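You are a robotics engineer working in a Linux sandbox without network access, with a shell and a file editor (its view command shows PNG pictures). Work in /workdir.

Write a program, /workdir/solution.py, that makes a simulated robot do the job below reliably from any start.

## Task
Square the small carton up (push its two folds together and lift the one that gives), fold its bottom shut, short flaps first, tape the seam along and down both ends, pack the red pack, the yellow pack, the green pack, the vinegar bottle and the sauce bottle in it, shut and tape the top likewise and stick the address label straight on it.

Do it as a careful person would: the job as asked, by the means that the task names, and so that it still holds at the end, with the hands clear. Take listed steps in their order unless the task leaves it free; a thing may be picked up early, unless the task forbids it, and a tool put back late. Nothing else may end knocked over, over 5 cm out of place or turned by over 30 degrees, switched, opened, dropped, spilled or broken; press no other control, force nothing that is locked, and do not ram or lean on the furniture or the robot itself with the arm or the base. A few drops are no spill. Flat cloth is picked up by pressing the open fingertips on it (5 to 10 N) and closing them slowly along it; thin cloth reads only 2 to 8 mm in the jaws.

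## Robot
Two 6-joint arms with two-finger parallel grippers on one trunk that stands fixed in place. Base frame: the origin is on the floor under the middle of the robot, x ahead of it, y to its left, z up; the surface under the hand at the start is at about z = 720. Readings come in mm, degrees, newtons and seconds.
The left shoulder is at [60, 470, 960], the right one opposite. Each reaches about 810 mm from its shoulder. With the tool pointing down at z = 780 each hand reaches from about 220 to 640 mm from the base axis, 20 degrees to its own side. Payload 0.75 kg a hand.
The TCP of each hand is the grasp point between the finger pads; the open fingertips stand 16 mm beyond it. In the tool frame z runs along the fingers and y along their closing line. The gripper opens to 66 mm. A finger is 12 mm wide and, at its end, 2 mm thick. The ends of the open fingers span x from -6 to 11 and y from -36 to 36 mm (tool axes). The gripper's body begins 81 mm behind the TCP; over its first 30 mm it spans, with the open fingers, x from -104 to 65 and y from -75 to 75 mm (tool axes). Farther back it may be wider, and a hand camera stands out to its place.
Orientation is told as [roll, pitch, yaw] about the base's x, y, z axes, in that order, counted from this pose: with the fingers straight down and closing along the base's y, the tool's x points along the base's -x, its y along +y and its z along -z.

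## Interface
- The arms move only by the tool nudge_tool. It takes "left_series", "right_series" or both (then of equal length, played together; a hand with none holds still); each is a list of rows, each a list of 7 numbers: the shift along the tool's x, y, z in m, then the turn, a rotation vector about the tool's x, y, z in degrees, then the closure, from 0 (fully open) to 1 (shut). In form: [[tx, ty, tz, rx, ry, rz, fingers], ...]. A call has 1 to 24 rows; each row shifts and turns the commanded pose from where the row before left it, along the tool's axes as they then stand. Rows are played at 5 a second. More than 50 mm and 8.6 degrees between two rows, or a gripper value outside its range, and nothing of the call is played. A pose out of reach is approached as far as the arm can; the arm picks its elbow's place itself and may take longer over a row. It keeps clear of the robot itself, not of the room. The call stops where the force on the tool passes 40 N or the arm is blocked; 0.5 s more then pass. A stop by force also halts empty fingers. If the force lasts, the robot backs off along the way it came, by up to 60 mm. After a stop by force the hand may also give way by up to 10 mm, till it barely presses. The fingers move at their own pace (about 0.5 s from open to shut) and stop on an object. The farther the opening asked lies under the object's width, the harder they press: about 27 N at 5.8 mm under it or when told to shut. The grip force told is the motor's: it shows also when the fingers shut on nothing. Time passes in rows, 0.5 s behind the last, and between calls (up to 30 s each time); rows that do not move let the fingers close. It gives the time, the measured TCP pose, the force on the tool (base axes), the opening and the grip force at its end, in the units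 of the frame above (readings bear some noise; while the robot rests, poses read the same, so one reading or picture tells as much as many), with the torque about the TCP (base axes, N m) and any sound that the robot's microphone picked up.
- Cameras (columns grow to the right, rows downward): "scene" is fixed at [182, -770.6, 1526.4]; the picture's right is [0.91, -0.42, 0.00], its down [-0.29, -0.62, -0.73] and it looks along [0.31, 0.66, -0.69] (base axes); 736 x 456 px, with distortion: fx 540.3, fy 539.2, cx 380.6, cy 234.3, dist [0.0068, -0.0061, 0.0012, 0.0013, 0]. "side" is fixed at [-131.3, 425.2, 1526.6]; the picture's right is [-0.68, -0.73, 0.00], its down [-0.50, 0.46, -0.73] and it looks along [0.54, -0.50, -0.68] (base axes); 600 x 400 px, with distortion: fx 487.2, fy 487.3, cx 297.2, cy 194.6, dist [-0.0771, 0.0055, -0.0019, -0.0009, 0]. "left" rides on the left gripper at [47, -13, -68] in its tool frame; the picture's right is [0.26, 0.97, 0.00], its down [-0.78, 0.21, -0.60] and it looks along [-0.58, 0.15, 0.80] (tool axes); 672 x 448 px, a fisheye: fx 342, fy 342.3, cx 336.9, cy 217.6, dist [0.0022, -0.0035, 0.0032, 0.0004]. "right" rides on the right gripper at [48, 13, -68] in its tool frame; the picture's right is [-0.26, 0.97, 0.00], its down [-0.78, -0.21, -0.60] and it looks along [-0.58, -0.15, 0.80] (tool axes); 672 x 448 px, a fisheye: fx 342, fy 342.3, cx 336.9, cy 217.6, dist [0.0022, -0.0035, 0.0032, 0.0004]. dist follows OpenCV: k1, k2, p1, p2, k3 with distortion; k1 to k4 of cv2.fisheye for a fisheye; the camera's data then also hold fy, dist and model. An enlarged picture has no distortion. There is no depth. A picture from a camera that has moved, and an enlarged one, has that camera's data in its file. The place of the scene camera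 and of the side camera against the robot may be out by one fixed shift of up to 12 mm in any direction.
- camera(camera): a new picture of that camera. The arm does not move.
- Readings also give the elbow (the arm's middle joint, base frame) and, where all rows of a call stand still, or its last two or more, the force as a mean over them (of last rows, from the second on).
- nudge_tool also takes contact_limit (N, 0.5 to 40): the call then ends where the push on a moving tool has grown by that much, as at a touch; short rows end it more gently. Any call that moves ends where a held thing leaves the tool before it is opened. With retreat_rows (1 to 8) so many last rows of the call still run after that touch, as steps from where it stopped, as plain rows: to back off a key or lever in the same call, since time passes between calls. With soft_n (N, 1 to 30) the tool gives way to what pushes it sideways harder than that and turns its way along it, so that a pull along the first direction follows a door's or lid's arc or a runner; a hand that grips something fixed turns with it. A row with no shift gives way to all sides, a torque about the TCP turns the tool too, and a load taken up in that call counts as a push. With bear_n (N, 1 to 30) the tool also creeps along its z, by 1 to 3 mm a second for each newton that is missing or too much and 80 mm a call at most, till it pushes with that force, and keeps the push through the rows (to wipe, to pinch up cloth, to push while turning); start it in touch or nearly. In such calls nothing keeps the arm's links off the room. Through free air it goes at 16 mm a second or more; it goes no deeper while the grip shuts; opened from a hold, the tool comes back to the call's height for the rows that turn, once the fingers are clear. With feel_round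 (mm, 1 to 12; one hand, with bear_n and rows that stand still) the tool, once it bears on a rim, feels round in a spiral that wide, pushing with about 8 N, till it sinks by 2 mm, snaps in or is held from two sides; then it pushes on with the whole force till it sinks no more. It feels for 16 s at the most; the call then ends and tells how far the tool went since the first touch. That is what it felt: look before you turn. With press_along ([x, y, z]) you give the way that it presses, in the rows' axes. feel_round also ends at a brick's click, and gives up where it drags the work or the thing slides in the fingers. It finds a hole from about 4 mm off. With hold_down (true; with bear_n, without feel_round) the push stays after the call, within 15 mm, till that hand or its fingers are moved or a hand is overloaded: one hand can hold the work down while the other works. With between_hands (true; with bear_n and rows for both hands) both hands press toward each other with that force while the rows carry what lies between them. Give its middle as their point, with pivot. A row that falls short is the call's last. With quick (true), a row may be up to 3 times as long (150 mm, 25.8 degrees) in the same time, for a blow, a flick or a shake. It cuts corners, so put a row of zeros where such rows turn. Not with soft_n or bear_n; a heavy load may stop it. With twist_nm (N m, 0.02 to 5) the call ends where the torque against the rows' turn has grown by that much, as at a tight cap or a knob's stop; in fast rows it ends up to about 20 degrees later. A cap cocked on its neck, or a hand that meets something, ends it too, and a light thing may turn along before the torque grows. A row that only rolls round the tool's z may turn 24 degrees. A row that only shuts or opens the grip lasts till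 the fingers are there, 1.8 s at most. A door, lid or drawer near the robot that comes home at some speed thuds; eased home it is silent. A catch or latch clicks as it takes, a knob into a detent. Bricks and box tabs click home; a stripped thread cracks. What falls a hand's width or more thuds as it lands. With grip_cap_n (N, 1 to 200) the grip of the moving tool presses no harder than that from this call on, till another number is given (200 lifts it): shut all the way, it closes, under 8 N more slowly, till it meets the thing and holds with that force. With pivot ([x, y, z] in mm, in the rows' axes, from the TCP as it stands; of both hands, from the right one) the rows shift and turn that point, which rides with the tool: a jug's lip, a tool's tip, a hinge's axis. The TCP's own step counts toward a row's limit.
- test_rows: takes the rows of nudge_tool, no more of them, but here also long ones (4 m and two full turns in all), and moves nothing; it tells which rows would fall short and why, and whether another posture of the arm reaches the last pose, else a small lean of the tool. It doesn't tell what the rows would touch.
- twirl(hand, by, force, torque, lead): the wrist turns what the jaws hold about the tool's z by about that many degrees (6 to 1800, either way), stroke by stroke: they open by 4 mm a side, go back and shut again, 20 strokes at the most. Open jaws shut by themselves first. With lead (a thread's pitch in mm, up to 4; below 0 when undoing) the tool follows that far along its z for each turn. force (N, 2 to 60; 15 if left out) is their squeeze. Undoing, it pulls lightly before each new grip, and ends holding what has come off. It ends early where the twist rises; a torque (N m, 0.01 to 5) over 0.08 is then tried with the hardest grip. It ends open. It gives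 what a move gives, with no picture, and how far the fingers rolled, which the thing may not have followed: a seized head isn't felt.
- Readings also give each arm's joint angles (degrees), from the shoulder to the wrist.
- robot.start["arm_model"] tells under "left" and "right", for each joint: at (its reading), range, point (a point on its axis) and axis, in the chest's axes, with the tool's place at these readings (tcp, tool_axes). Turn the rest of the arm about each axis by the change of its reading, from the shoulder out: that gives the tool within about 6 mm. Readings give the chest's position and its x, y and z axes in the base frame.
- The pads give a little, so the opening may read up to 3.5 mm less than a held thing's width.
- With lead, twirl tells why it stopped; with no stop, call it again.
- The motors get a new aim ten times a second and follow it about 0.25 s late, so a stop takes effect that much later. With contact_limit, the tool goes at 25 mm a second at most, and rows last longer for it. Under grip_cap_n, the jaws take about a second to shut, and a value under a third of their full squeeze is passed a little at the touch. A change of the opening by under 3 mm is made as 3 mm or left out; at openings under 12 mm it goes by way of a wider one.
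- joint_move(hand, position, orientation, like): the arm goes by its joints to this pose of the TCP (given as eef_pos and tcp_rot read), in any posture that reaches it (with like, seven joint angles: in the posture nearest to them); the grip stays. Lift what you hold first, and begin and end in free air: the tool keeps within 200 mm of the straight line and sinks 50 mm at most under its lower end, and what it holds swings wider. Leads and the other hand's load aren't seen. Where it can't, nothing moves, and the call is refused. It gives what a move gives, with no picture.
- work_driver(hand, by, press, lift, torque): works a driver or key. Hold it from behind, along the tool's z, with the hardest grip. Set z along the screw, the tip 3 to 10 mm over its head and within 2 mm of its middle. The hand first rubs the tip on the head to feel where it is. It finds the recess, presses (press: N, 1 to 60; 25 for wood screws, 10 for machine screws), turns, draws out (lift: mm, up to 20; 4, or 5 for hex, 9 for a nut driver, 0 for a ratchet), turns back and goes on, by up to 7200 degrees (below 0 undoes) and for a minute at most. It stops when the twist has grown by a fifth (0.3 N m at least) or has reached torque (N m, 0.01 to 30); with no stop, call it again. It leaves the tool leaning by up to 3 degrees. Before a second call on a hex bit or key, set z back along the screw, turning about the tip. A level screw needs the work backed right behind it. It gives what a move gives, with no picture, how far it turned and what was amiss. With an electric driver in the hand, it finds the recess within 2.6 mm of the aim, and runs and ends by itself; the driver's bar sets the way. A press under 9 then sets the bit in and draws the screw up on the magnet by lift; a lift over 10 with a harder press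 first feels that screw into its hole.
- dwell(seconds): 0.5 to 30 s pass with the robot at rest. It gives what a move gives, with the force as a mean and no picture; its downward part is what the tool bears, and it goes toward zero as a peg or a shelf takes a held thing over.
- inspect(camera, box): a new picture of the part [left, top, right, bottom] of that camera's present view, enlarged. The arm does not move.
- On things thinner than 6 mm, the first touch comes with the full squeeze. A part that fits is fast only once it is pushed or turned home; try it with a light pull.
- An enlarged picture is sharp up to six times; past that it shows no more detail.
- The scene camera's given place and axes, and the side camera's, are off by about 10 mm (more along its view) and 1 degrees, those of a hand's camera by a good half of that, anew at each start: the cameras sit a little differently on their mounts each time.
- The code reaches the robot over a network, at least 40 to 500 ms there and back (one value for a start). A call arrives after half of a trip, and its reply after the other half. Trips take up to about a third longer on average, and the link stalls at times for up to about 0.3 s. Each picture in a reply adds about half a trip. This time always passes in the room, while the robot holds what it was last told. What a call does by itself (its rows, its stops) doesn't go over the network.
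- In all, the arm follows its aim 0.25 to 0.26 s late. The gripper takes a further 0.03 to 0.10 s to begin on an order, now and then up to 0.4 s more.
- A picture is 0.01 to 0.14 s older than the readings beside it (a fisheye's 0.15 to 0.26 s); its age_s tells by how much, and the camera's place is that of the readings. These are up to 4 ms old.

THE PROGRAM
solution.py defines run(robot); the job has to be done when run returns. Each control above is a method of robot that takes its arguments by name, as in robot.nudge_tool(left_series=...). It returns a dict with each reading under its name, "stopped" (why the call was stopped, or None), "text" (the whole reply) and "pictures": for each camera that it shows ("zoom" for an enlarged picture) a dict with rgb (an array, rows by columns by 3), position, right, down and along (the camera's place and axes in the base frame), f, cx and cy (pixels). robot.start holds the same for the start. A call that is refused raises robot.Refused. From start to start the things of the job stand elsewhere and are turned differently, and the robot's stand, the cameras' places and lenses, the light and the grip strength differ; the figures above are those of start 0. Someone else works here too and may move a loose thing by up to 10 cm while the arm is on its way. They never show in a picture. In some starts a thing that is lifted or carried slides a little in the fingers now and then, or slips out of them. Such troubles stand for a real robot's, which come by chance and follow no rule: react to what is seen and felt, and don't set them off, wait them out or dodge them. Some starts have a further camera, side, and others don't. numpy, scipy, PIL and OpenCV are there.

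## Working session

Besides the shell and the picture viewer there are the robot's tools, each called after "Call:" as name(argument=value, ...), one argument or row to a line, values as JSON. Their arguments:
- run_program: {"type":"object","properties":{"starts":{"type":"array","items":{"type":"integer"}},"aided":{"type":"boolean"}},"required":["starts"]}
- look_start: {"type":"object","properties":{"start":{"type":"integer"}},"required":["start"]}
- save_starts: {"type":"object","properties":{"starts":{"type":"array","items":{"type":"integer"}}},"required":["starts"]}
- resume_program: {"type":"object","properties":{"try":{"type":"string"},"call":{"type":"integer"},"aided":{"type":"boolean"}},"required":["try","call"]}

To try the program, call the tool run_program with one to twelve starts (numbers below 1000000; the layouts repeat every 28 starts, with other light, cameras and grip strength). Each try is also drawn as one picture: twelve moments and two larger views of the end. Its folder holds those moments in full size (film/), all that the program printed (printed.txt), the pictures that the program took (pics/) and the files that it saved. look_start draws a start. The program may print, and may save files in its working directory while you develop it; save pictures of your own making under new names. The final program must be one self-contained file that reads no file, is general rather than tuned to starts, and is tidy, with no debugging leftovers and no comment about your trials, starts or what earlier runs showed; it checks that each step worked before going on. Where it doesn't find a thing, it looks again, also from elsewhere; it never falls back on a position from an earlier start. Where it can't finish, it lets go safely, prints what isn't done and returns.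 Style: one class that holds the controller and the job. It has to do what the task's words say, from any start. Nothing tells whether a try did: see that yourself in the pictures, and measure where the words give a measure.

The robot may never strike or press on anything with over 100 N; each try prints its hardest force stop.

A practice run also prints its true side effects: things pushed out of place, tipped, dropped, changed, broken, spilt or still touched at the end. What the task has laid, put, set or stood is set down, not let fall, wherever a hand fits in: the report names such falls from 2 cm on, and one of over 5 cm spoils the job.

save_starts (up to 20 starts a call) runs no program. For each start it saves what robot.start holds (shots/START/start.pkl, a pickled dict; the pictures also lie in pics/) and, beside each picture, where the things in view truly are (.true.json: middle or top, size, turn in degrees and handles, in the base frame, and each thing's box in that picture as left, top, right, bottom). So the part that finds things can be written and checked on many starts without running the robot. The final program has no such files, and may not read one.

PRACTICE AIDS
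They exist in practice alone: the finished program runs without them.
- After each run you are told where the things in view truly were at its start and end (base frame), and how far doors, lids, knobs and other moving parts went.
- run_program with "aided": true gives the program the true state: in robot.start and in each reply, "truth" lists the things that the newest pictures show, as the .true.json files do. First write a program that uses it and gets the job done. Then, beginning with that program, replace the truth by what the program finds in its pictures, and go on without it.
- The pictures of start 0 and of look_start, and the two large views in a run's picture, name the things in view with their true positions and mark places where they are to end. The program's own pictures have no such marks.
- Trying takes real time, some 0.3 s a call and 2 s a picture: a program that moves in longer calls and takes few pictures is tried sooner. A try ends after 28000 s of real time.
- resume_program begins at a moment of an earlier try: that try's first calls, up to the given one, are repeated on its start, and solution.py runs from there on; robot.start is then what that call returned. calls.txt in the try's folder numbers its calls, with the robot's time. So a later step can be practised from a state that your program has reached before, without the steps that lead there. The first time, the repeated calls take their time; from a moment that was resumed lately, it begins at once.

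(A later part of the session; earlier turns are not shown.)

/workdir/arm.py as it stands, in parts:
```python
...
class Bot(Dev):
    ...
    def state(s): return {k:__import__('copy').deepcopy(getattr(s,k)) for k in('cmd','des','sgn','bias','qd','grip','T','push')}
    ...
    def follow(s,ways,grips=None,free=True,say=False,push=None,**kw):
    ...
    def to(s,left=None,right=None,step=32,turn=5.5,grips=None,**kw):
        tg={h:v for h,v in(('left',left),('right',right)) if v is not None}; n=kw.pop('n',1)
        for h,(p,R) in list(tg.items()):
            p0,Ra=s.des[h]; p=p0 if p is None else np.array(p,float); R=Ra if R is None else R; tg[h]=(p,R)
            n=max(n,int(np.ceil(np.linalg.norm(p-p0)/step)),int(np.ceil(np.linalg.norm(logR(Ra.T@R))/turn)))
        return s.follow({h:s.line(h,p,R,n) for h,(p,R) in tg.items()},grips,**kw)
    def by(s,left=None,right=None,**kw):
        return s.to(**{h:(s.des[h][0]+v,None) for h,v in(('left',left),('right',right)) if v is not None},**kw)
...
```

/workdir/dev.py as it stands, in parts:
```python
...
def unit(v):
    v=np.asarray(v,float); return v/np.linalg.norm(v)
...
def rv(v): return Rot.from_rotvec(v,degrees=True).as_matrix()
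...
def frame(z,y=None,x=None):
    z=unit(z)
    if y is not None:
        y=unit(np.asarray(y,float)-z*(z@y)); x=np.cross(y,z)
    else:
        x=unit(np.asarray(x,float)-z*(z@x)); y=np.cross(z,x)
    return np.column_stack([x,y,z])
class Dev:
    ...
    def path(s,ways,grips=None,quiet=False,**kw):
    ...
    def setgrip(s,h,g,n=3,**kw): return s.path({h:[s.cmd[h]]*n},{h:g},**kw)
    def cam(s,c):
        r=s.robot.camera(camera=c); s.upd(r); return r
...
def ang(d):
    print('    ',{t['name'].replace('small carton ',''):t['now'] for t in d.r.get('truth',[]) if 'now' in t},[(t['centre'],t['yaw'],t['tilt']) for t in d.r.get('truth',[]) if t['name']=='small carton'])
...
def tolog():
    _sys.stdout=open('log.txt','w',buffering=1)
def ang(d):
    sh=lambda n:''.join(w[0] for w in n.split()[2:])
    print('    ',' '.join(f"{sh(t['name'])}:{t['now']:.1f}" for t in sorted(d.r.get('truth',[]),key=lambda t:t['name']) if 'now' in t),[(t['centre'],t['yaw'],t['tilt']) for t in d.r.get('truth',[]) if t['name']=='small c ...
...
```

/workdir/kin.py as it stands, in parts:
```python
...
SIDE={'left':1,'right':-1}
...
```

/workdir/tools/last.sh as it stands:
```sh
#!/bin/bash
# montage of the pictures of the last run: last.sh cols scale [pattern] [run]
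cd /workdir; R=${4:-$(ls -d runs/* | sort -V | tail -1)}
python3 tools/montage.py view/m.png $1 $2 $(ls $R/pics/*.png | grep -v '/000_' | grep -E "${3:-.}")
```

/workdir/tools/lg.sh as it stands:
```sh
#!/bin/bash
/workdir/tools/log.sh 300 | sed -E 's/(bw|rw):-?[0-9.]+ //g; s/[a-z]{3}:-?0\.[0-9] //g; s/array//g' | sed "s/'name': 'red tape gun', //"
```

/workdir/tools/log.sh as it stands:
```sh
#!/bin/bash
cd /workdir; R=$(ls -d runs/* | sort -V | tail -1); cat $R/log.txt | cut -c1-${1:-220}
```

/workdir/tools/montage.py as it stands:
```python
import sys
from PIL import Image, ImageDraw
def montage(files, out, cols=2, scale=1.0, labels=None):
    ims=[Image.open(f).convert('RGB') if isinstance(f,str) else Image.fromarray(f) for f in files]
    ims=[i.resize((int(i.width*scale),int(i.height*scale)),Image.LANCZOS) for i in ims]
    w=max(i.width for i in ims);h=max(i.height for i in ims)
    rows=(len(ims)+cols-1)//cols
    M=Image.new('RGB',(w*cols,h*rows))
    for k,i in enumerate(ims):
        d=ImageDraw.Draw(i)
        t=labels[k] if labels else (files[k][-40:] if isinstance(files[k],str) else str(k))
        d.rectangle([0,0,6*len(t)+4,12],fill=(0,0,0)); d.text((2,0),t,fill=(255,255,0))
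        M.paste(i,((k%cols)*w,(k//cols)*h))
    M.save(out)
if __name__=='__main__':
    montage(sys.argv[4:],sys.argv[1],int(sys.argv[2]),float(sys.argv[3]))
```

```bash
cd /workdir; cp solution.py tools/exp026.py; cp st.pkl st026.pkl; cat > solution.py <<'EOF'
import sys,os; sys.path.insert(0,'/workdir')
from arm import *
def run(robot):
    tolog(); st,r,u,w=pickle.load(open('/workdir/st026.pkl','rb')); d=Bot(robot,st)
    tr=np.array([2,-33,16.])
    def P(th,out=0,up=0,lr=8):
        t=np.radians(th); RR=frame(rv(w*lr)@-Z,y=-u)
        return r+u*(150*np.cos(t)+out)+Z*(150*(np.sin(t)-1)+up)-RR@tr,RR
    for top in (140,150,156):
        d.follow({'right':[P(th) for th in np.arange(94,top+.1,2)]},free=False,push={'right':-u*1-Z*2},say=1); print(top); ang(d)
        if top==156: d.cam('scene')
        d.follow({'right':[P(th,5,4) for th in np.arange(top,85,-3)]},free=False,push={'right':u*0})
        d.to(right=P(75,5,20),free=False); ang(d)
        d.to(right=P(84,0,8),free=False); ang(d)
    d.by(right=Z*80); ang(d); d.cam('scene')
    pickle.dump((d.state(),u,w),open('/workdir/st.pkl','wb'))
EOF
```

```text
(no output)
```

Call:
resume_program(
  try="026_start13",
  call=25,
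  aided=true,
)

```text
start 13: the program crashed; ended at 67 s after 13 calls; force stops 2, the hardest at 40 N; side effects: sampler back is still touched; picture: runs/027_start13/film.png
truly, at the start (base frame, mm): small carton middle [396.0, 50.0, 722.0], turned -91.0 degrees; red pack middle [400.0, 326.0, 782.0], turned 91.0 degrees; small carton inside top [334.0, 52.0, 798.0], turned -91.0 degrees; yellow pack middle [325.0, 320.0, 782.0], turned 94.0 degrees; green pack middle [250.0, 314.0, 782.0], turned 97.0 degrees; vinegar bottle middle [363.0, 418.0, 772.0], turned 94.0 degrees; sauce bottle middle [273.0, 411.0, 772.0], turned 94.0 degrees; address label middle [442.0, -327.0, 795.0], turned -86.0 degrees; small carton front bottom flap middle [289.0, 53.0, 722.0], turned to 0.0 degrees (shut 90.0, open 0.0); small carton left bottom flap middle [294.0, 88.0, 728.0], turned to 0.0 degrees (shut 90.0, open 0.0); small carton back bottom flap middle [286.0, -97.0, 731.0], turned to 0.0 degrees (shut 90.0, open 0.0); small carton left wall middle [396.0, 85.0, 728.0], turned to 2.0 degrees (shut 90.0, open 0.0); small carton back wall middle [392.0, -100.0, 731.0], turned to 178.0 degrees (shut 90.0, open 0.0); small carton right bottom flap middle [289.0, -132.0, 724.0], turned to -0.0 degrees (shut 90.0, open 0.0); sampler tray middle [322.0, 360.0, 727.0], turned 94.0 degrees; small carton right wall middle [391.0, -135.0, 724.0], turned to 2.0 degrees (shut 90.0, open 0.0)
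truly, at the end (base frame, mm): small carton middle [407.0, -88.0, 722.0], turned -90.0 degrees; red pack middle [400.0, 326.0, 782.0], turned 91.0 degrees; small carton inside top [345.0, -88.0, 798.0], turned -90.0 degrees; yellow pack middle [325.0, 320.0, 782.0], turned 94.0 degrees; green pack middle [250.0, 314.0, 782.0], turned 97.0 degrees; vinegar bottle middle [363.0, 418.0, 772.0], turned 94.0 degrees; sauce bottle middle [273.0, 411.0, 772.0], turned 94.0 degrees; address label middle [442.0, -327.0, 795.0], turned -86.0 degrees; small carton back wall middle [407.0, 19.0, 831.0], turned to 45.0 degrees (shut 90.0, open 0.0); small carton back top flap middle [513.0, 19.0, 831.0], turned to 0.0 degrees (shut 90.0, open 0.0); small carton back bottom flap middle [301.0, 18.0, 831.0], turned to 0.0 degrees (shut 90.0, open 0.0); small carton right wall middle [407.0, -146.0, 778.0], turned to 135.0 degrees (shut 90.0, open 0.0); small carton left wall middle [407.0, 77.0, 775.0], turned to 135.0 degrees (shut 90.0, open 0.0); small carton right top flap middle [510.0, -145.0, 778.0], turned to -0.0 degrees (shut 90.0, open 0.0); small carton right bottom flap middle [305.0, -146.0, 778.0], turned to -0.0 degrees (shut 90.0, open 0.0); small carton left top flap middle [509.0, 77.0, 775.0], turned to -0.0 degrees (shut 90.0, open 0.0)
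truly, parts that move: small carton front bottom flap turns from 90 (shut) to 0 (open) degrees: 0 at the start, 0 to 0 on the way, 0 at the end; small carton left bottom flap turns from 90 (shut) to 0 (open) degrees: 0 at the start, 0 to 0 on the way, 0 at the end; small carton back bottom flap turns from 90 (shut) to 0 (open) degrees: 0 at the start, 0 to 0 on the way, 0 at the end; small carton left wall turns from 90 (shut) to 0 (open) degrees: 2 at the start, 2 to 135 on the way, 135 at the end; small carton back wall turns from 90 (shut) to 0 (open) degrees: 178 at the start, 45 to 178 on the way, 45 at the end; small carton right bottom flap turns from 90 (shut) to 0 (open) degrees: -0 at the start, -0 to -0 on the way, -0 at the end; small carton right wall turns from 90 (shut) to 0 (open) degrees: 2 at the start, 2 to 135 on the way, 135 at the end; small carton left top flap turns from 90 (shut) to 0 (open) degrees: 0 at the start, 0 to 0 on the way, -0 at the end
Traceback (most recent call last):
  File "solution.py", line 12, in run
    d.follow({'right':[P(th,5,4) for th in np.arange(top,85,-3)]},free=False,push={'right':u*0})
    ~~~~~~~~^^^^^^^^^^^^^^^^^^^^^^^^^^^^^^^^^^^^^^^^^^^^^^^^^^^^^^^^^^^^^^^^^^^^^^^^^^^^^^^^^^^^
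  File "/workdir/arm.py", line 34, in follow
    r=s.path(cw,grips,quiet=True,**kw)
  File "/workdir/dev.py", line 44, in path
    s.r=s.robot.nudge_tool(**a,**kw); s.upd(s.r)
        ~~~~~~~~~~~~~~~~~~^^^^^^^^^^
Refused: row 1 steps farther than a row can; nothing moved
```

```bash
cd /workdir; tools/log.sh; tools/last.sh 2 1
```

```text
t39 r p[401.8 -66.  853.3] e[ 5.8 -1.3 16.6] er[ 0.8 -0.9 -0.8] F[ -8.2 -11.9  21.5] w66.0 g0 q[48 37 76  6 60 47]
140
     bbf:0.0 btf:0.0 bw:45.0 ftf:0.1 lw:135.0 rbf:-0.0 rtf:-0.0 rw:135.0 [([397.0, -93.0, 722.0], -91.0, 0)]
     bbf:0.0 btf:0.0 bw:96.3 ftf:0.1 rbf:-0.0 rtf:-0.0 rw:83.7 [([388.0, -112.0, 722.0], -88.0, 0)]
     bbf:0.0 btf:0.0 bw:96.7 lw:83.3 rbf:-0.0 rtf:-0.0 rw:83.3 [([388.0, -112.0, 722.0], -88.0, 0)]
t52 r p[406.1 -50.  858.4] e[0. 0. 0.] er[0. 0. 0.] F[2.2 2.4 5. ] w66.0 g0 q[49 38 73  6 60 48]
   STOP stopped in row 5 (right hand): the force on the tool passed its limit at 40 N (the readings are from after the stop); the commanded pose is now the me
150
     bbf:0.0 btf:0.0 bw:45.0 ftf:0.1 lw:135.0 rbf:-0.0 rtf:-0.0 rw:135.0 [([401.0, -95.0, 722.0], -89.0, 0)]
     bbf:0.0 btf:0.0 bw:89.8 ftf:0.1 rbf:-0.0 rtf:-0.0 rw:90.2 [([390.0, -114.0, 722.0], -89.0, 0)]
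     bbf:0.0 btf:0.0 bw:89.8 lw:90.2 rbf:-0.0 rtf:-0.0 rw:90.2 [([390.0, -114.0, 722.0], -89.0, 0)]
t67 r p[411.1 -40.  858.9] e[0. 0. 0.] er[0. 0. 0.] F[3.5 4.  4.7] w66.0 g0 q[49 39 71  5 59 49]
   STOP stopped in row 8 (right hand): the force on the tool passed its limit at 40 N (the readings are from after the stop); the commanded pose is now the me
156
     bbf:0.0 btf:0.0 bw:45.0 ltf:-0.0 lw:135.0 rbf:-0.0 rtf:-0.0 rw:135.0 [([407.0, -88.0, 722.0], -90.0, 0)]
```

```bash
cd /workdir; cat > solution.py <<'EOF'
import sys,os; sys.path.insert(0,'/workdir')
from arm import *
def run(robot):
    tolog(); st,r,u,w=pickle.load(open('/workdir/st026.pkl','rb')); d=Bot(robot,st)
    tr=np.array([2,-33,16.])
    def P(th,out=0,up=0,lr=8):
        t=np.radians(th); RR=frame(rv(w*lr)@-Z,y=-u)
        return r+u*(150*np.cos(t)+out)+Z*(150*(np.sin(t)-1)+up+5)-RR@tr,RR
    for top,hold in ((125,0),(125,0),(125,0),(125,10),(125,30),(125,0)):
        d.follow({'right':[P(th) for th in np.arange(92,top+.1,3)]},free=False,push={'right':-u*1-Z*1},say=1); print(top,hold); ang(d)
        if hold: d.r=robot.dwell(seconds=hold); ang(d)
        d.follow({'right':[P(th,5,4) for th in np.arange(top,85,-5)]},free=False,push={'right':u*0})
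        d.to(right=P(72,5,16),free=False); ang(d)
        d.to(right=P(80,0,4),free=False)
    d.by(right=Z*80); ang(d); d.cam('scene')
    pickle.dump((d.state(),u,w),open('/workdir/st.pkl','wb'))
EOF
```

```text
(no output)
```

Call:
resume_program(
  try="026_start13",
  call=25,
  aided=true,
)

```text
start 13: the program ran to its end; ended at 119 s after 28 calls; force stops 0; side effects: none; picture: runs/028_start13/film.png
truly, at the start (base frame, mm): small carton middle [396.0, 50.0, 722.0], turned -91.0 degrees; red pack middle [400.0, 326.0, 782.0], turned 91.0 degrees; small carton inside top [334.0, 52.0, 798.0], turned -91.0 degrees; yellow pack middle [325.0, 320.0, 782.0], turned 94.0 degrees; green pack middle [250.0, 314.0, 782.0], turned 97.0 degrees; vinegar bottle middle [363.0, 418.0, 772.0], turned 94.0 degrees; sauce bottle middle [273.0, 411.0, 772.0], turned 94.0 degrees; address label middle [442.0, -327.0, 795.0], turned -86.0 degrees; small carton front bottom flap middle [289.0, 53.0, 722.0], turned to 0.0 degrees (shut 90.0, open 0.0); small carton left bottom flap middle [294.0, 88.0, 728.0], turned to 0.0 degrees (shut 90.0, open 0.0); small carton back bottom flap middle [286.0, -97.0, 731.0], turned to 0.0 degrees (shut 90.0, open 0.0); small carton left wall middle [396.0, 85.0, 728.0], turned to 2.0 degrees (shut 90.0, open 0.0); small carton back wall middle [392.0, -100.0, 731.0], turned to 178.0 degrees (shut 90.0, open 0.0); small carton right bottom flap middle [289.0, -132.0, 724.0], turned to -0.0 degrees (shut 90.0, open 0.0); sampler tray middle [322.0, 360.0, 727.0], turned 94.0 degrees; small carton right wall middle [391.0, -135.0, 724.0], turned to 2.0 degrees (shut 90.0, open 0.0)
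truly, at the end (base frame, mm): small carton middle [400.0, -44.0, 722.0], turned -94.0 degrees; red pack middle [400.0, 326.0, 782.0], turned 91.0 degrees; small carton inside top [338.0, -40.0, 798.0], turned -94.0 degrees; yellow pack middle [325.0, 320.0, 782.0], turned 94.0 degrees; green pack middle [250.0, 314.0, 782.0], turned 97.0 degrees; vinegar bottle middle [363.0, 418.0, 772.0], turned 94.0 degrees; sauce bottle middle [273.0, 411.0, 772.0], turned 94.0 degrees; address label middle [442.0, -327.0, 795.0], turned -86.0 degrees; small carton back wall middle [393.0, -140.0, 841.0], turned to 130.0 degrees (shut 90.0, open 0.0); small carton back top flap middle [499.0, -147.0, 841.0], turned to 0.0 degrees (shut 90.0, open 0.0); small carton back bottom flap middle [287.0, -133.0, 841.0], turned to 0.0 degrees (shut 90.0, open 0.0); small carton right wall middle [389.0, -203.0, 780.0], turned to 50.0 degrees (shut 90.0, open 0.0); small carton right top flap middle [491.0, -210.0, 780.0], turned to -0.0 degrees (shut 90.0, open 0.0); small carton right bottom flap middle [287.0, -196.0, 780.0], turned to -0.0 degrees (shut 90.0, open 0.0); label feeder middle [468.0, -325.0, 757.0], turned -86.0 degrees; small carton left wall middle [404.0, 19.0, 782.0], turned to 50.0 degrees (shut 90.0, open 0.0)
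truly, parts that move: small carton front bottom flap turns from 90 (shut) to 0 (open) degrees: 0 at the start, 0 to 0 on the way, 0 at the end; small carton left bottom flap turns from 90 (shut) to 0 (open) degrees: 0 at the start, 0 to 0 on the way, 0 at the end; small carton back bottom flap turns from 90 (shut) to 0 (open) degrees: 0 at the start, 0 to 0 on the way, 0 at the end; small carton left wall turns from 90 (shut) to 0 (open) degrees: 2 at the start, 2 to 123.7 on the way, 50 at the end; small carton back wall turns from 90 (shut) to 0 (open) degrees: 178 at the start, 56.3 to 178 on the way, 130 at the end; small carton right bottom flap turns from 90 (shut) to 0 (open) degrees: -0 at the start, -0 to -0 on the way, -0 at the end; small carton right wall turns from 90 (shut) to 0 (open) degrees: 2 at the start, 2 to 123.7 on the way, 50 at the end; small carton back top flap turns from 90 (shut) to 0 (open) degrees: 0 at the start, 0 to 0 on the way, 0 at the end
```

```bash
cd /workdir; tools/lg.sh
```

```text
t37 r p[397.9 -94.2 872.6] e[ 2.4 -0.7  4.4] er[ 0.4 -0.4  0. ] F[-1.2 -3.7  3.2] w66.0 g0 q[46 31 82  6 61 44]
125 0
     lw:123.7 [([394.0, -98.0, 722.0], -90.0, 0)]
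     lw:64.0 [([393.0, -94.0, 722.0], -90.0, 0)]
t44 r p[394.8 -95.2 869.7] e[-0.7 -1.7  1.5] er[-0.4 -0.1  0.5] F[-3.6 -5.3  3.7] w66.0 g0 q[46 31 82  6 61 44]
125 0
     lw:52.8 [([400.0, -44.0, 722.0], -94.0, 0)]
     [([400.0, -44.0, 722.0], -94.0, 0)]
t51 r p[393.4 -92.2 867.1] e[-2.1  1.3 -1.1] er[ 0.1 -0.1  0.4] F[-3.4 -3.4  1. ] w66.0 g0 q[46 32 82  6 61 44]
125 0
     lw:51.0 [([400.0, -44.0, 722.0], -94.0, 0)]
     lw:50.0 [([400.0, -44.0, 722.0], -94.0, 0)]
t58 r p[392.9 -90.5 868.7] e[-2.6  3.   0.5] er[ 0.1 -0.1  0.3] F[-3.1 -3.9 -1.4] w66.0 g0 q[47 32 82  6 61 45]
125 10
     lw:50.0 [([400.0, -44.0, 722.0], -94.0, 0)]
     lw:50.0 [([400.0, -44.0, 722.0], -94.0, 0)]
     lw:50.0 [([400.0, -44.0, 722.0], -94.0, 0)]
t76 r p[391.8 -91.7 868.1] e[-3.7  1.8 -0.1] er[0.  0.1 0.4] F[-3.4 -3.1 -0.2] w66.0 g0 q[47 31 82  6 61 44]
125 30
     lw:50.0 [([400.0, -44.0, 722.0], -94.0, 0)]
     lw:50.0 [([400.0, -44.0, 722.0], -94.0, 0)]
     lw:50.0 [([400.0, -44.0, 722.0], -94.0, 0)]
t114 r p[392.2 -91.9 867.6] e[-3.3  1.6 -0.6] er[0.1 0.1 0.3] F[-3.1 -2.9  0.5] w66.0 g0 q[46 31 82  6 61 44]
125 0
     lw:50.0 [([400.0, -44.0, 722.0], -94.0, 0)]
     lw:50.0 [([400.0, -44.0, 722.0], -94.0, 0)]
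     lw:50.0 [([400.0, -44.0, 722.0], -94.0, 0)]
```

```bash
cd /workdir; cat > solution.py <<'EOF'
import sys,os; sys.path.insert(0,'/workdir')
from arm import *
def run(robot):
    tolog(); st,r,u,w=pickle.load(open('/workdir/st026.pkl','rb')); d=Bot(robot,st)
    tr=np.array([2,-33,16.])
    def P(th,out=0,up=0,lr=8):
        t=np.radians(th); RR=frame(rv(w*lr)@-Z,y=-u)
        return r+u*(150*np.cos(t)+out)+Z*(150*(np.sin(t)-1)+up+5)-RR@tr,RR
    def now(): return [t['now'] for t in d.r['truth'] if t['name'] in('small carton right wall','small carton left wall')][0]
    a=90
    for top,hold in ((125,10),(125,30),(125,0),(125,0),(125,0)):
        d.follow({'right':[P(th) for th in np.arange(a+2,top+.1,3)]},free=False,push={'right':-u*1-Z*1},say=1); print(top,hold); ang(d)
        if hold: d.r=robot.dwell(seconds=hold); ang(d)
        d.follow({'right':[P(th,5,4) for th in np.arange(top,85,-5)]},free=False,push={'right':u*0})
        d.to(right=P(80,8,12),free=False); d.to(right=P(70,8,25),free=False); ang(d); a=now()
        d.to(right=P(a,14,20),free=False); d.to(right=P(a,14,0),free=False); ang(d); d.to(right=P(a,0,0),free=False)
    d.by(right=Z*80); ang(d); d.cam('scene')
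    pickle.dump((d.state(),u,w),open('/workdir/st.pkl','wb'))
EOF
```

```text
(no output)
```

Call:
resume_program(
  try="026_start13",
  call=25,
  aided=true,
)

```text
start 13: the program ran to its end; ended at 126 s after 39 calls; force stops 0; side effects: none; picture: runs/029_start13/film.png
truly, at the start (base frame, mm): small carton middle [396.0, 50.0, 722.0], turned -91.0 degrees; red pack middle [400.0, 326.0, 782.0], turned 91.0 degrees; small carton inside top [334.0, 52.0, 798.0], turned -91.0 degrees; yellow pack middle [325.0, 320.0, 782.0], turned 94.0 degrees; green pack middle [250.0, 314.0, 782.0], turned 97.0 degrees; vinegar bottle middle [363.0, 418.0, 772.0], turned 94.0 degrees; sauce bottle middle [273.0, 411.0, 772.0], turned 94.0 degrees; address label middle [442.0, -327.0, 795.0], turned -86.0 degrees; small carton front bottom flap middle [289.0, 53.0, 722.0], turned to 0.0 degrees (shut 90.0, open 0.0); small carton left bottom flap middle [294.0, 88.0, 728.0], turned to 0.0 degrees (shut 90.0, open 0.0); small carton back bottom flap middle [286.0, -97.0, 731.0], turned to 0.0 degrees (shut 90.0, open 0.0); small carton left wall middle [396.0, 85.0, 728.0], turned to 2.0 degrees (shut 90.0, open 0.0); small carton back wall middle [392.0, -100.0, 731.0], turned to 178.0 degrees (shut 90.0, open 0.0); small carton right bottom flap middle [289.0, -132.0, 724.0], turned to -0.0 degrees (shut 90.0, open 0.0); sampler tray middle [322.0, 360.0, 727.0], turned 94.0 degrees; small carton right wall middle [391.0, -135.0, 724.0], turned to 2.0 degrees (shut 90.0, open 0.0)
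truly, at the end (base frame, mm): small carton middle [394.0, -96.0, 722.0], turned -90.0 degrees; red pack middle [400.0, 326.0, 782.0], turned 91.0 degrees; small carton inside top [332.0, -96.0, 798.0], turned -90.0 degrees; yellow pack middle [325.0, 320.0, 782.0], turned 94.0 degrees; green pack middle [250.0, 314.0, 782.0], turned 97.0 degrees; vinegar bottle middle [363.0, 418.0, 772.0], turned 94.0 degrees; sauce bottle middle [273.0, 411.0, 772.0], turned 94.0 degrees; address label middle [442.0, -327.0, 795.0], turned -86.0 degrees; small carton back wall middle [394.0, -127.0, 872.0], turned to 101.7 degrees (shut 90.0, open 0.0); small carton back top flap middle [500.0, -127.0, 872.0], turned to 0.0 degrees (shut 90.0, open 0.0); small carton back bottom flap middle [288.0, -126.0, 872.0], turned to 0.0 degrees (shut 90.0, open 0.0); small carton right wall middle [394.0, -223.0, 797.0], turned to 78.3 degrees (shut 90.0, open 0.0); small carton right top flap middle [496.0, -224.0, 797.0], turned to -0.0 degrees (shut 90.0, open 0.0); small carton right bottom flap middle [291.0, -223.0, 797.0], turned to -0.0 degrees (shut 90.0, open 0.0); label feeder middle [468.0, -325.0, 757.0], turned -86.0 degrees; small carton left wall middle [394.0, 0.0, 798.0], turned to 78.3 degrees (shut 90.0, open 0.0)
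truly, parts that move: small carton front bottom flap turns from 90 (shut) to 0 (open) degrees: 0 at the start, 0 to 1 on the way, 0.9 at the end; small carton left bottom flap turns from 90 (shut) to 0 (open) degrees: 0 at the start, 0 to 0 on the way, 0 at the end; small carton back bottom flap turns from 90 (shut) to 0 (open) degrees: 0 at the start, 0 to 0 on the way, 0 at the end; small carton left wall turns from 90 (shut) to 0 (open) degrees: 2 at the start, 2 to 124.4 on the way, 78.3 at the end; small carton back wall turns from 90 (shut) to 0 (open) degrees: 178 at the start, 55.6 to 178 on the way, 101.7 at the end; small carton right bottom flap turns from 90 (shut) to 0 (open) degrees: -0 at the start, -0 to -0 on the way, -0 at the end; small carton right wall turns from 90 (shut) to 0 (open) degrees: 2 at the start, 2 to 124.4 on the way, 78.3 at the end; small carton back top flap turns from 90 (shut) to 0 (open) degrees: 0 at the start, 0 to 0 on the way, 0 at the end
```

```bash
cd /workdir; tools/lg.sh
```

```text
t37 r p[397.9 -94.2 872.6] e[ 2.4 -0.7  4.4] er[ 0.4 -0.4  0. ] F[-1.2 -3.7  3.2] w66.0 g0 q[46 31 82  6 61 44]
125 10
     lw:123.7 [([394.0, -98.0, 722.0], -90.0, 0)]
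     lw:124.4 [([394.0, -98.0, 722.0], -90.0, 0)]
     [([394.0, -98.0, 722.0], -90.0, 0)]
     fbf:1.0 [([394.0, -98.0, 722.0], -90.0, 0)]
t58 r p[394.4 -97.8 875. ] e[-1.   1.6  2.9] er[-0.  -0.5  0.2] F[-2.6 -3.3  1.4] w66.0 g0 q[46 30 83  6 61 44]
125 30
     lw:121.7 [([394.0, -98.0, 722.0], -90.0, 0)]
     lw:122.3 [([394.0, -98.0, 722.0], -90.0, 0)]
     [([394.0, -98.0, 722.0], -90.0, 0)]
     [([394.0, -98.0, 722.0], -90.0, 0)]
t98 r p[393.6 -97.7 875.2] e[-1.8  1.7  3.1] er[ 0.3 -0.3  0.5] F[-3.  -2.2  3. ] w66.0 g0 q[46 30 83  6 61 44]
125 0
     lw:121.8 [([394.0, -98.0, 722.0], -90.0, 0)]
     [([394.0, -98.0, 722.0], -90.0, 0)]
     [([394.0, -98.0, 722.0], -90.0, 0)]
t108 r p[394.5 -97.2 874.7] e[-0.9  2.2  2.6] er[ 0.2 -0.4  0.1] F[-2.7 -3.1  3.2] w66.0 g0 q[46 30 83  6 61 44]
125 0
     lw:122.1 [([394.0, -98.0, 722.0], -90.0, 0)]
     [([394.0, -98.0, 722.0], -90.0, 0)]
     [([394.0, -98.0, 722.0], -90.0, 0)]
t118 r p[394.5 -98.4 876.2] e[-0.9  1.   4.1] er[ 0.4 -0.4  0.5] F[-1.6 -1.7  3. ] w65.7 g0 q[46 30 83  6 61 44]
125 0
     lw:120.9 [([394.0, -96.0, 722.0], -90.0, 0)]
     [([394.0, -96.0, 722.0], -90.0, 0)]
     [([394.0, -96.0, 722.0], -90.0, 0)]
     lw:78.3 [([394.0, -96.0, 722.0], -90.0, 0)]
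```

```bash
cd /workdir; cat >> dev.py <<'EOF'
def look(d,c='scene'):
    d.cam(c); sh=lambda n:''.join(w[0] for w in n.split()[2:])
    r=d.cam(c) if False else None
    print('    ',' '.join(f"{sh(t['name'])}:{t['now']:.1f}" for t in sorted(d.T.values(),key=lambda t:t['name']) if 'now' in t and abs(t['now'])>.3 and sh(t['name']) not in('bw',)),[(t['centre'],t['yaw'],t['tilt']) for t in d.T.values() if t['name']=='small carton'])
EOF
cat > solution.py <<'EOF'
import sys,os; sys.path.insert(0,'/workdir')
from arm import *
def run(robot):
    tolog(); st,r,u,w=pickle.load(open('/workdir/st026.pkl','rb')); d=Bot(robot,st)
    tr=np.array([2,-33,16.])
    def P(th,out=0,up=0,lr=8):
        t=np.radians(th); RR=frame(rv(w*lr)@-Z,y=-u)
        return r+u*(150*np.cos(t)+out)+Z*(150*(np.sin(t)-1)+up+5)-RR@tr,RR
    def now(): return d.T['small carton left wall']['now']
    a=90
    for top,hold in ((136,2),(136,4),(136,8),(136,16)):
        d.follow({'right':[P(th) for th in np.linspace(a+2,top,14)]},free=False,push={'right':-u*1-Z*2},say=1); print(top,hold); ang(d)
        if hold: d.r=robot.dwell(seconds=hold); ang(d)
        d.follow({'right':[P(th,5,4) for th in np.arange(top,85,-5)]},free=False,push={'right':u*0})
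        d.to(right=P(80,8,12),free=False); d.to(right=P(70,8,25),free=False); look(d); a=now()
        d.to(right=P(a,14,20),free=False); d.to(right=P(a,14,0),free=False); d.to(right=P(a,0,0),free=False)
    d.by(right=u*10+Z*20); d.by(right=Z*100); look(d)
    pickle.dump((d.state(),u,w),open('/workdir/st030.pkl','wb'))
EOF
```

```text
(no output)
```

Call:
resume_program(
  try="026_start13",
  call=25,
  aided=true,
)

```text
start 13: the program ran to its end; ended at 114 s after 39 calls; force stops 0; side effects: none; picture: runs/030_start13/film.png
truly, at the start (base frame, mm): small carton middle [396.0, 50.0, 722.0], turned -91.0 degrees; red pack middle [400.0, 326.0, 782.0], turned 91.0 degrees; small carton inside top [334.0, 52.0, 798.0], turned -91.0 degrees; yellow pack middle [325.0, 320.0, 782.0], turned 94.0 degrees; green pack middle [250.0, 314.0, 782.0], turned 97.0 degrees; vinegar bottle middle [363.0, 418.0, 772.0], turned 94.0 degrees; sauce bottle middle [273.0, 411.0, 772.0], turned 94.0 degrees; address label middle [442.0, -327.0, 795.0], turned -86.0 degrees; small carton front bottom flap middle [289.0, 53.0, 722.0], turned to 0.0 degrees (shut 90.0, open 0.0); small carton left bottom flap middle [294.0, 88.0, 728.0], turned to 0.0 degrees (shut 90.0, open 0.0); small carton back bottom flap middle [286.0, -97.0, 731.0], turned to 0.0 degrees (shut 90.0, open 0.0); small carton left wall middle [396.0, 85.0, 728.0], turned to 2.0 degrees (shut 90.0, open 0.0); small carton back wall middle [392.0, -100.0, 731.0], turned to 178.0 degrees (shut 90.0, open 0.0); small carton right bottom flap middle [289.0, -132.0, 724.0], turned to -0.0 degrees (shut 90.0, open 0.0); sampler tray middle [322.0, 360.0, 727.0], turned 94.0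 degrees; small carton right wall middle [391.0, -135.0, 724.0], turned to 2.0 degrees (shut 90.0, open 0.0)
truly, at the end (base frame, mm): small carton middle [403.0, -86.0, 722.0], turned -88.0 degrees; red pack middle [400.0, 326.0, 782.0], turned 91.0 degrees; yellow pack middle [325.0, 320.0, 782.0], turned 94.0 degrees; green pack middle [250.0, 314.0, 782.0], turned 97.0 degrees; vinegar bottle middle [363.0, 418.0, 772.0], turned 94.0 degrees; sauce bottle middle [273.0, 411.0, 772.0], turned 94.0 degrees; address label middle [442.0, -327.0, 795.0], turned -86.0 degrees; small carton back wall middle [403.0, -80.0, 875.0], turned to 87.6 degrees (shut 90.0, open 0.0); small carton back bottom flap middle [296.0, -83.0, 875.0], turned to 0.0 degrees (shut 90.0, open 0.0); small carton back top flap middle [509.0, -77.0, 875.0], turned to 0.0 degrees (shut 90.0, open 0.0); small carton right wall middle [406.0, -195.0, 799.0], turned to 92.4 degrees (shut 90.0, open 0.0); small carton left wall middle [400.0, 29.0, 799.0], turned to 92.4 degrees (shut 90.0, open 0.0); small carton right bottom flap middle [304.0, -198.0, 799.0], turned to -0.0 degrees (shut 90.0, open 0.0); small carton left bottom flap middle [297.0, 26.0, 799.0], turned to -0.0 degrees (shut 90.0, open 0.0); small carton right top flap middle [508.0, -192.0, 799.0], turned to -0.0 degrees (shut 90.0, open 0.0); small carton left top flap middle [502.0, 32.0, 799.0], turned to -0.0 degrees (shut 90.0, open 0.0)
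truly, parts that move: small carton front bottom flap turns from 90 (shut) to 0 (open) degrees: 0 at the start, 0 to 1 on the way, 0.9 at the end; small carton left bottom flap turns from 90 (shut) to 0 (open) degrees: 0 at the start, 0 to 0 on the way, -0 at the end; small carton back bottom flap turns from 90 (shut) to 0 (open) degrees: 0 at the start, 0 to 0 on the way, 0 at the end; small carton left wall turns from 90 (shut) to 0 (open) degrees: 2 at the start, 2 to 135 on the way, 92.4 at the end; small carton back wall turns from 90 (shut) to 0 (open) degrees: 178 at the start, 45 to 178 on the way, 87.6 at the end; small carton right bottom flap turns from 90 (shut) to 0 (open) degrees: -0 at the start, -0 to -0 on the way, -0 at the end; small carton right wall turns from 90 (shut) to 0 (open) degrees: 2 at the start, 2 to 135 on the way, 92.4 at the end; small carton back top flap turns from 90 (shut) to 0 (open) degrees: 0 at the start, 0 to 0 on the way, 0 at the end
```

```bash
cd /workdir; tools/lg.sh; tail -3 runs/030*/calls.txt
```

```text
t37 r p[397.2 -70.9 854.5] e[1.3 0.8 5. ] er[ 0.5 -0.6 -0.1] F[-3.6 -5.   5.7] w66.0 g0 q[48 35 78  6 60 46]
136 2
     lw:135.0 [([394.0, -98.0, 722.0], -90.0, 0)]
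     lw:135.0 [([394.0, -98.0, 722.0], -90.0, 0)]
     fbf:1.0 lw:135.0 [([394.0, -98.0, 722.0], -90.0, 0)]
t51 r p[399.5 -74.4 853.9] e[ 3.6 -2.7  4.4] er[ 0.1 -0.7 -0.1] F[4.6 3.7 4.5] w66.0 g0 q[48 35 78  6 60 46]
136 4
     lw:135.0 [([394.0, -102.0, 722.0], -88.0, 0)]
     lw:135.0 [([394.0, -102.0, 722.0], -88.0, 0)]
     lw:135.0 [([394.0, -102.0, 722.0], -88.0, 0)]
t67 r p[401.6 -75.2 854. ] e[ 5.7 -3.5  4.5] er[ 0.1 -0.9 -0.1] F[3.9 1.6 5.1] w66.0 g0 q[47 36 78  5 60 46]
136 8
     lw:135.0 [([396.0, -103.0, 722.0], -87.0, 0)]
     lw:135.0 [([396.0, -103.0, 722.0], -87.0, 0)]
     lw:135.0 [([396.0, -103.0, 722.0], -88.0, 0)]
t87 r p[401.3 -74.1 854.2] e[ 5.4 -2.4  4.7] er[ 0.2 -0.8  0.2] F[4.3 2.4 5.1] w66.0 g0 q[47 36 77  6 60 46]
136 16
     lw:135.0 [([401.0, -101.0, 722.0], -87.0, 0)]
     lw:135.0 [([401.0, -101.0, 722.0], -87.0, 0)]
     lw:135.0 [([401.0, -101.0, 722.0], -87.0, 0)]
     lw:92.5 [([403.0, -86.0, 722.0], -88.0, 0)]
62 112.4 s nudge_tool
63 113.8 s nudge_tool
64 113.9 s camera
```

```bash
cd /workdir
cat > boxlib.py <<'EOF'
from arm import *
def names(d): return {t['name'].replace('small carton ',''):t for t in d.T.values()}
def look(d,c='scene',verbose=False):
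    r=d.robot.camera(camera=c); d.upd(r); sh=lambda n:''.join(w[0] for w in n.split()[2:])
    if verbose: print(r.keys(),[t['name'] for t in r.get('truth',[])])
    T=r.get('truth',[])
    print('    ',' '.join(f"{sh(t['name'])}:{t['now']:.1f}" for t in sorted(T,key=lambda t:t['name']) if 'now' in t),[(t['centre'],t['yaw'],t['tilt']) for t in T if t['name']=='small carton'])
    return r
def az(a): return np.array([np.cos(np.radians(a)),np.sin(np.radians(a)),0])
SG2={'left':-1,'right':1}
def squeeze_pose(h,c,U,dv,half=113.5,lam=50,out=0):
    n=-SG2[h]*U; l=np.radians(lam); z=np.sin(l)*n+np.cos(l)*dv; R=frame(z,x=-n)
    return c-n*(half+out)-R@[-6,0,16],R
def both(c,U,dv,**k): return {h:squeeze_pose(h,c,U,dv,**k) for h in SIDE}
def carry(d,states,F,**k):
    """states: list of (point,U,dv)"""
    for i in range(0,len(states),24):
        s=states[i:i+24]; U=s[-1][1]
        d.follow({h:[squeeze_pose(h,*x,**k)for x in s] for h in SIDE},free=False,push={'left':U*F,'right':-U*F},say=1)
EOF
cat > solution.py <<'EOF'
import sys,os; sys.path.insert(0,'/workdir')
from boxlib import *
def run(robot):
    tolog(); st,u,w=pickle.load(open('/workdir/st030.pkl','rb')); d=Bot(robot,st)
    look(d,verbose=True); look(d,'side',verbose=True)
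    c=np.array([403,-83,799.]); U=az(-88); W=np.cross(Z,U)
    off=Z*25; dv=unit(W-Z)
    d.setgrip('left',0)
    d.to(**both(c+off+Z*150,U,dv,out=25),say=1)
    d.to(**both(c+off,U,dv,out=25),say=1)
    d.to(**both(c+off,U,dv,out=0),n=5,free=False,say=1)
    d.to(**both(c+off,U,dv),n=4,free=False,push={'left':U*7,'right':-U*7},say=1); look(d)
    c1=np.array([380,-70,905.])
    carry(d,[(c+(c1-c)*k+off,U,dv) for k in np.linspace(.1,1,10)],7); look(d)
    S=[]
    for k in np.linspace(0,1,25)[1:]:
        Q=Rz(25*k)@rv(U*-90*k); S.append((c1+Q@off,Q@U,Q@dv))
    carry(d,S,7); look(d)
    p,U,dv=S[-1]
    carry(d,[(p-Z*k,U,dv) for k in np.linspace(5,44,8)],7); look(d)
    p=p-Z*44
    d.to(**both(p,U,dv),n=3,free=False,push={'left':U*0,'right':U*0},say=1)
    d.to(**both(p,U,dv,out=30),n=4,free=False,say=1); look(d)
    d.to(**both(p+Z*170,U,dv,out=40)); look(d)
    pickle.dump((d.state(),),open('/workdir/st031.pkl','wb'))
EOF
```

```text
(no output)
```

Call:
resume_program(
  try="030_start13",
  call=64,
  aided=true,
)

```text
start 13: the program crashed; ended at 139 s after 17 calls; force stops 0; side effects: none; picture: runs/031_start13/film.png
truly, at the start (base frame, mm): small carton middle [396.0, 50.0, 722.0], turned -91.0 degrees; red pack middle [400.0, 326.0, 782.0], turned 91.0 degrees; small carton inside top [334.0, 52.0, 798.0], turned -91.0 degrees; yellow pack middle [325.0, 320.0, 782.0], turned 94.0 degrees; green pack middle [250.0, 314.0, 782.0], turned 97.0 degrees; vinegar bottle middle [363.0, 418.0, 772.0], turned 94.0 degrees; sauce bottle middle [273.0, 411.0, 772.0], turned 94.0 degrees; address label middle [442.0, -327.0, 795.0], turned -86.0 degrees; small carton front bottom flap middle [289.0, 53.0, 722.0], turned to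 0.0 degrees (shut 90.0, open 0.0); small carton left bottom flap middle [294.0, 88.0, 728.0], turned to 0.0 degrees (shut 90.0, open 0.0); small carton back bottom flap middle [286.0, -97.0, 731.0], turned to 0.0 degrees (shut 90.0, open 0.0); small carton left wall middle [396.0, 85.0, 728.0], turned to 2.0 degrees (shut 90.0, open 0.0); small carton back wall middle [392.0, -100.0, 731.0], turned to 178.0 degrees (shut 90.0, open 0.0); small carton right bottom flap middle [289.0, -132.0, 724.0], turned to -0.0 degrees (shut 90.0, open 0.0); sampler tray middle [322.0, 360.0, 727.0], turned 94.0 degrees; small carton right wall middle [391.0, -135.0, 724.0], turned to 2.0 degrees (shut 90.0, open 0.0)
truly, at the end (base frame, mm): small carton middle [403.0, -86.0, 722.0], turned -88.0 degrees; red pack middle [400.0, 326.0, 782.0], turned 91.0 degrees; yellow pack middle [325.0, 320.0, 782.0], turned 94.0 degrees; green pack middle [250.0, 314.0, 782.0], turned 97.0 degrees; vinegar bottle middle [363.0, 418.0, 772.0], turned 94.0 degrees; sauce bottle middle [273.0, 411.0, 772.0], turned 94.0 degrees; address label middle [442.0, -327.0, 795.0], turned -86.0 degrees; small carton back top flap middle [509.0, -77.0, 875.0], turned to 0.0 degrees (shut 90.0, open 0.0); small carton back wall middle [403.0, -80.0, 875.0], turned to 87.7 degrees (shut 90.0, open 0.0); small carton left wall middle [400.0, 29.0, 799.0], turned to 92.3 degrees (shut 90.0, open 0.0); small carton left bottom flap middle [297.0, 26.0, 799.0], turned to -0.0 degrees (shut 90.0, open 0.0); small carton back bottom flap middle [296.0, -83.0, 875.0], turned to 0.0 degrees (shut 90.0, open 0.0); small carton right top flap middle [508.0, -192.0, 799.0], turned to -0.0 degrees (shut 90.0, open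 0.0); small carton right wall middle [406.0, -195.0, 799.0], turned to 92.3 degrees (shut 90.0, open 0.0); small carton left top flap middle [502.0, 32.0, 799.0], turned to -0.0 degrees (shut 90.0, open 0.0); small carton right bottom flap middle [304.0, -198.0, 799.0], turned to -0.0 degrees (shut 90.0, open 0.0)
truly, parts that move: small carton front bottom flap turns from 90 (shut) to 0 (open) degrees: 0 at the start, 0 to 1 on the way, 0.9 at the end; small carton left bottom flap turns from 90 (shut) to 0 (open) degrees: 0 at the start, 0 to 0 on the way, -0 at the end; small carton back bottom flap turns from 90 (shut) to 0 (open) degrees: 0 at the start, 0 to 0 on the way, 0 at the end; small carton left wall turns from 90 (shut) to 0 (open) degrees: 2 at the start, 2 to 135 on the way, 92.3 at the end; small carton back wall turns from 90 (shut) to 0 (open) degrees: 178 at the start, 45 to 178 on the way, 87.7 at the end; small carton right bottom flap turns from 90 (shut) to 0 (open) degrees: -0 at the start, -0 to -0 on the way, -0 at the end; small carton right wall turns from 90 (shut) to 0 (open) degrees: 2 at the start, 2 to 135 on the way, 92.3 at the end; small carton back top flap turns from 90 (shut) to 0 (open) degrees: 0 at the start, 0 to 0 on the way, 0 at the end
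Traceback (most recent call last):
  File "solution.py", line 24, in run
    d.to(**both(p+Z*170,U,dv,out=40)); look(d)
    ~~~~^^^^^^^^^^^^^^^^^^^^^^^^^^^^^
  File "/workdir/arm.py", line 58, in to
    return s.follow({h:s.line(h,p,R,n) for h,(p,R) in tg.items()},grips,**kw)
           ~~~~~~~~^^^^^^^^^^^^^^^^^^^^^^^^^^^^^^^^^^^^^^^^^^^^^^^^^^^^^^^^^^
  File "/workdir/arm.py", line 28, in follow
    assert q is not None,('unreachable',h,p)
           ^^^^^^^^^^^^^
AssertionError: ('unreachable', 'right', array([ 481.3, -205. ,  978.4]))
```

```bash
cd /workdir; tools/log.sh 600; tail -3 runs/031*/calls.txt; tools/last.sh 3 .8 scene
```

```text
dict_keys(['stopped', 'text', 'taken', 'truth', 'pictures']) ['small carton', 'red pack', 'yellow pack', 'green pack', 'vinegar bottle', 'sauce bottle', 'address label', 'small carton back wall', 'small carton back bottom flap', 'small carton back top flap', 'small carton right wall', 'small carton left wall', 'small carton right bottom flap', 'small carton left bottom flap', 'small carton right top flap', 'small carton left top flap']
     bbf:0.0 btf:0.0 bw:87.6 lbf:-0.0 ltf:-0.0 lw:92.4 rbf:-0.0 rtf:-0.0 rw:92.4 [([403.0, -86.0, 722.0], -88.0, 0)]
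dict_keys(['stopped', 'text', 'taken', 'truth', 'pictures']) ['small carton', 'red pack', 'yellow pack', 'green pack', 'vinegar bottle', 'sauce bottle', 'address label', 'small carton back wall', 'small carton back bottom flap', 'small carton back top flap', 'small carton right wall', 'small carton left wall', 'small carton right bottom flap', 'small carton left bottom flap', 'small carton right top flap', 'small carton left top flap']
     bbf:0.0 btf:0.0 bw:87.7 lbf:-0.0 ltf:-0.0 lw:92.3 rbf:-0.0 rtf:-0.0 rw:92.3 [([403.0, -86.0, 722.0], -88.0, 0)]
t116 l p[ 399.7  232.6 1010. ] e[-0.6  4.  -7.6] er[0.6 0.8 0.1] F[ 0.2 -0.9 -0.6] w65.3 g0.1 q[35 10  0 86  0 82 35] 
t121 l p[391.4  73.9 977.4] e[-2.2  2.5 -0.6] er[ 0.2 -0.1  0.1] F[-3.5  3.3  0.8] w65.3 g0 q[ 46   8 119 -46 -13 -12]
t121 r p[ 405.9 -237.8  977.6] e[ 1.5 -0.1 -0.4] er[ 0.3 -0.1 -0.1] F[0.5 0.6 1.6] w66.0 g0 q[  16   -3  134   96   39 -175]
LIMIT right [ 16.4   1.2 135.9 103.7  40.3 175.4]
t122 l p[393.2  75.2 948.5] e[ -0.4   3.8 120.5] er[ 0.3 -0.1  0.1] F[ 0.1 -0.2  2.2] w65.3 g0 q[ 46  12 121 -34 -17 -25]
t122 r p[ 405.3 -237.7  973.7] e[  0.9  -0.  145.7] er[ 0.  -0.   0.1] F[-0.4 -0.1  1.5] w66.0 g0 q[  16   -3  134   97   39 -176]
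    right hand out of reach, approached as far as the arm can row 1 (row 1: joint 6 at its end (1 is at the shoulder); short by 27.0 mm and 0.0 degrees)
t124 l p[389.8  49.9 943. ] e[ -4.7   3.5 115. ] er[ 0.6  0.6 -0.2] F[-2.7  3.5  1.3] w65.3 g0 q[ 49  15 117 -30 -15 -27]
t124 r p[ 400.8 -213.9  968.6] e[ -2.7  -1.2 140.6] er[-0.5  0.9  0.3] F[-2.5 -2.  -0.3] w66.0 g0 q[  21   -1  133   99   36 -175]
t125 l p[378.7  37.3 945. ] e[-15.8  -9.1 117. ] er[ 0.5  0.3 -1.9] F[-1.4  3.4  0.8] w65.3 g0 q[ 51  15 116 -30 -15 -27]
t125 r p[ 393.1 -201.3  970.7] e[-10.4  11.4 142.7] er[-0.3  0.5  2.2] F[-3.4 -0.1  0.9] w66.0 g0 q[  23   -1  133  100   36 -176]
     bbf:0.0 btf:0.0 bw:87.7 lbf:-0.0 ltf:-0.0 lw:92.3 rbf:-0.0 rtf:-0.0 rw:92.3 [([403.0, -86.0, 722.0], -88.0, 0)]
t128 l p[ 357.2   52.1 1046. ] e[-14.3  -7.3 112. ] er[ 0.8  0.9 -1.9] F[ 0.2 -1.7 -1.4] w65.3 g0 q[  52    1  113 -128   -8   73]
t128 r p[ 371.1 -186.2 1080.2] e[ -9.4  13.5 146.2] er[-0.1  0.4  2.5] F[ 0.6  0.2 -0.6] w66.0 g0 q[  28  -15  123   68   34 -134]
     bbf:0.0 btf:0.0 bw:87.7 lbf:-0.0 ltf:-0.0 lw:92.3 rbf:-0.0 rtf:-0.0 rw:92.3 [([403.0, -86.0, 722.0], -88.0, 0)]
LIMIT right [ 24.5   3.  135.8 108.7  36.1 176.6]
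t133 l p[ 346.1   59.3 1029.5] e[ -0.9   0.6 120.5] er[ 2.  -2.9 -0.7] F[-0.2 -1.2  1.5] w65.3 g0 q[  39    9  105 -109  -48  133]
t133 r p[ 447.9 -154.5 1058. ] e[-16.8  17.8 149. ] er[ 3.3 -5.   0.1] F[-4.8 -1.3 -1. ] w66.0 g0 q[ 22  56  18  65 126 -45]
    right hand out of reach, approached as far as the arm can row 23 (row 23: joint 5 at its end (1 is at the shoulder); short by 3.0 mm and 3.0 degrees)
     bbf:0.0 btf:0.0 bw:87.7 lbf:-0.0 ltf:-0.0 lw:92.3 rbf:-0.0 rtf:-0.0 rw:92.3 [([403.0, -86.0, 722.0], -88.0, 0)]
t136 l p[347.6  60.7 987.4] e[  0.6   2.  122.4] er[ 1.8 -2.3 -0.9] F[-0.4  0.4  1.3] w65.3 g0 q[  38   13  109 -102  -47  123]
t136 r p[ 450.8 -154.1 1003.5] e[-13.9  18.2 138.5] er[ 2.6 -3.9  0.3] F[5.6 1.3 0.7] w66.0 g0 q[ 22  54  34  58 120 -58]
     bbf:0.0 btf:0.0 bw:87.7 lbf:-0.0 ltf:-0.0 lw:92.3 rbf:-0.0 rtf:-0.0 rw:92.3 [([403.0, -86.0, 722.0], -88.0, 0)]
t137 l p[348.3  64.1 982.8] e[  1.3   5.4 117.8] er[ 2.2 -2.1 -0.9] F[-0.2 -0.5  1.8] w65.3 g0 q[  38   13  109 -102  -47  122]
t137 r p[ 462.8 -171.   996.7] e[ -1.9   1.3 131.7] er[ 2.2 -3.4 -2.1] F[ 1.5  0.5 -1.8] w66.0 g0 q[ 20  54  35  57 120 -59]
t138 l p[336.6  89.2 983.9] e[  3.2   3.8 118.9] er[ 2.5 -2.5 -0.9] F[ 3.3 -3.2 -1.7] w65.3 g0 q[  36    9  115 -102  -49  120]
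t138 r p[ 477.7 -202.3 1011.5] e[ -0.6  -3.3 146.5] er[ 2.5 -5.4 -2.2] F[-6.7 -2.5 -1. ] w66.0 g0 q[ 16  55  29  57 124 -58]
     bbf:0.0 btf:0.0 bw:87.7 lbf:-0.0 ltf:-0.0 lw:92.3 rbf:-0.0 rtf:-0.0 rw:92.3 [([403.0, -86.0, 722.0], -88.0, 0)]
LIMIT right [ 16.7  64.3  24.9  56.4 126.2 -58.2]
79 137.0 s nudge_tool
80 138.5 s nudge_tool
81 138.6 s camera
```

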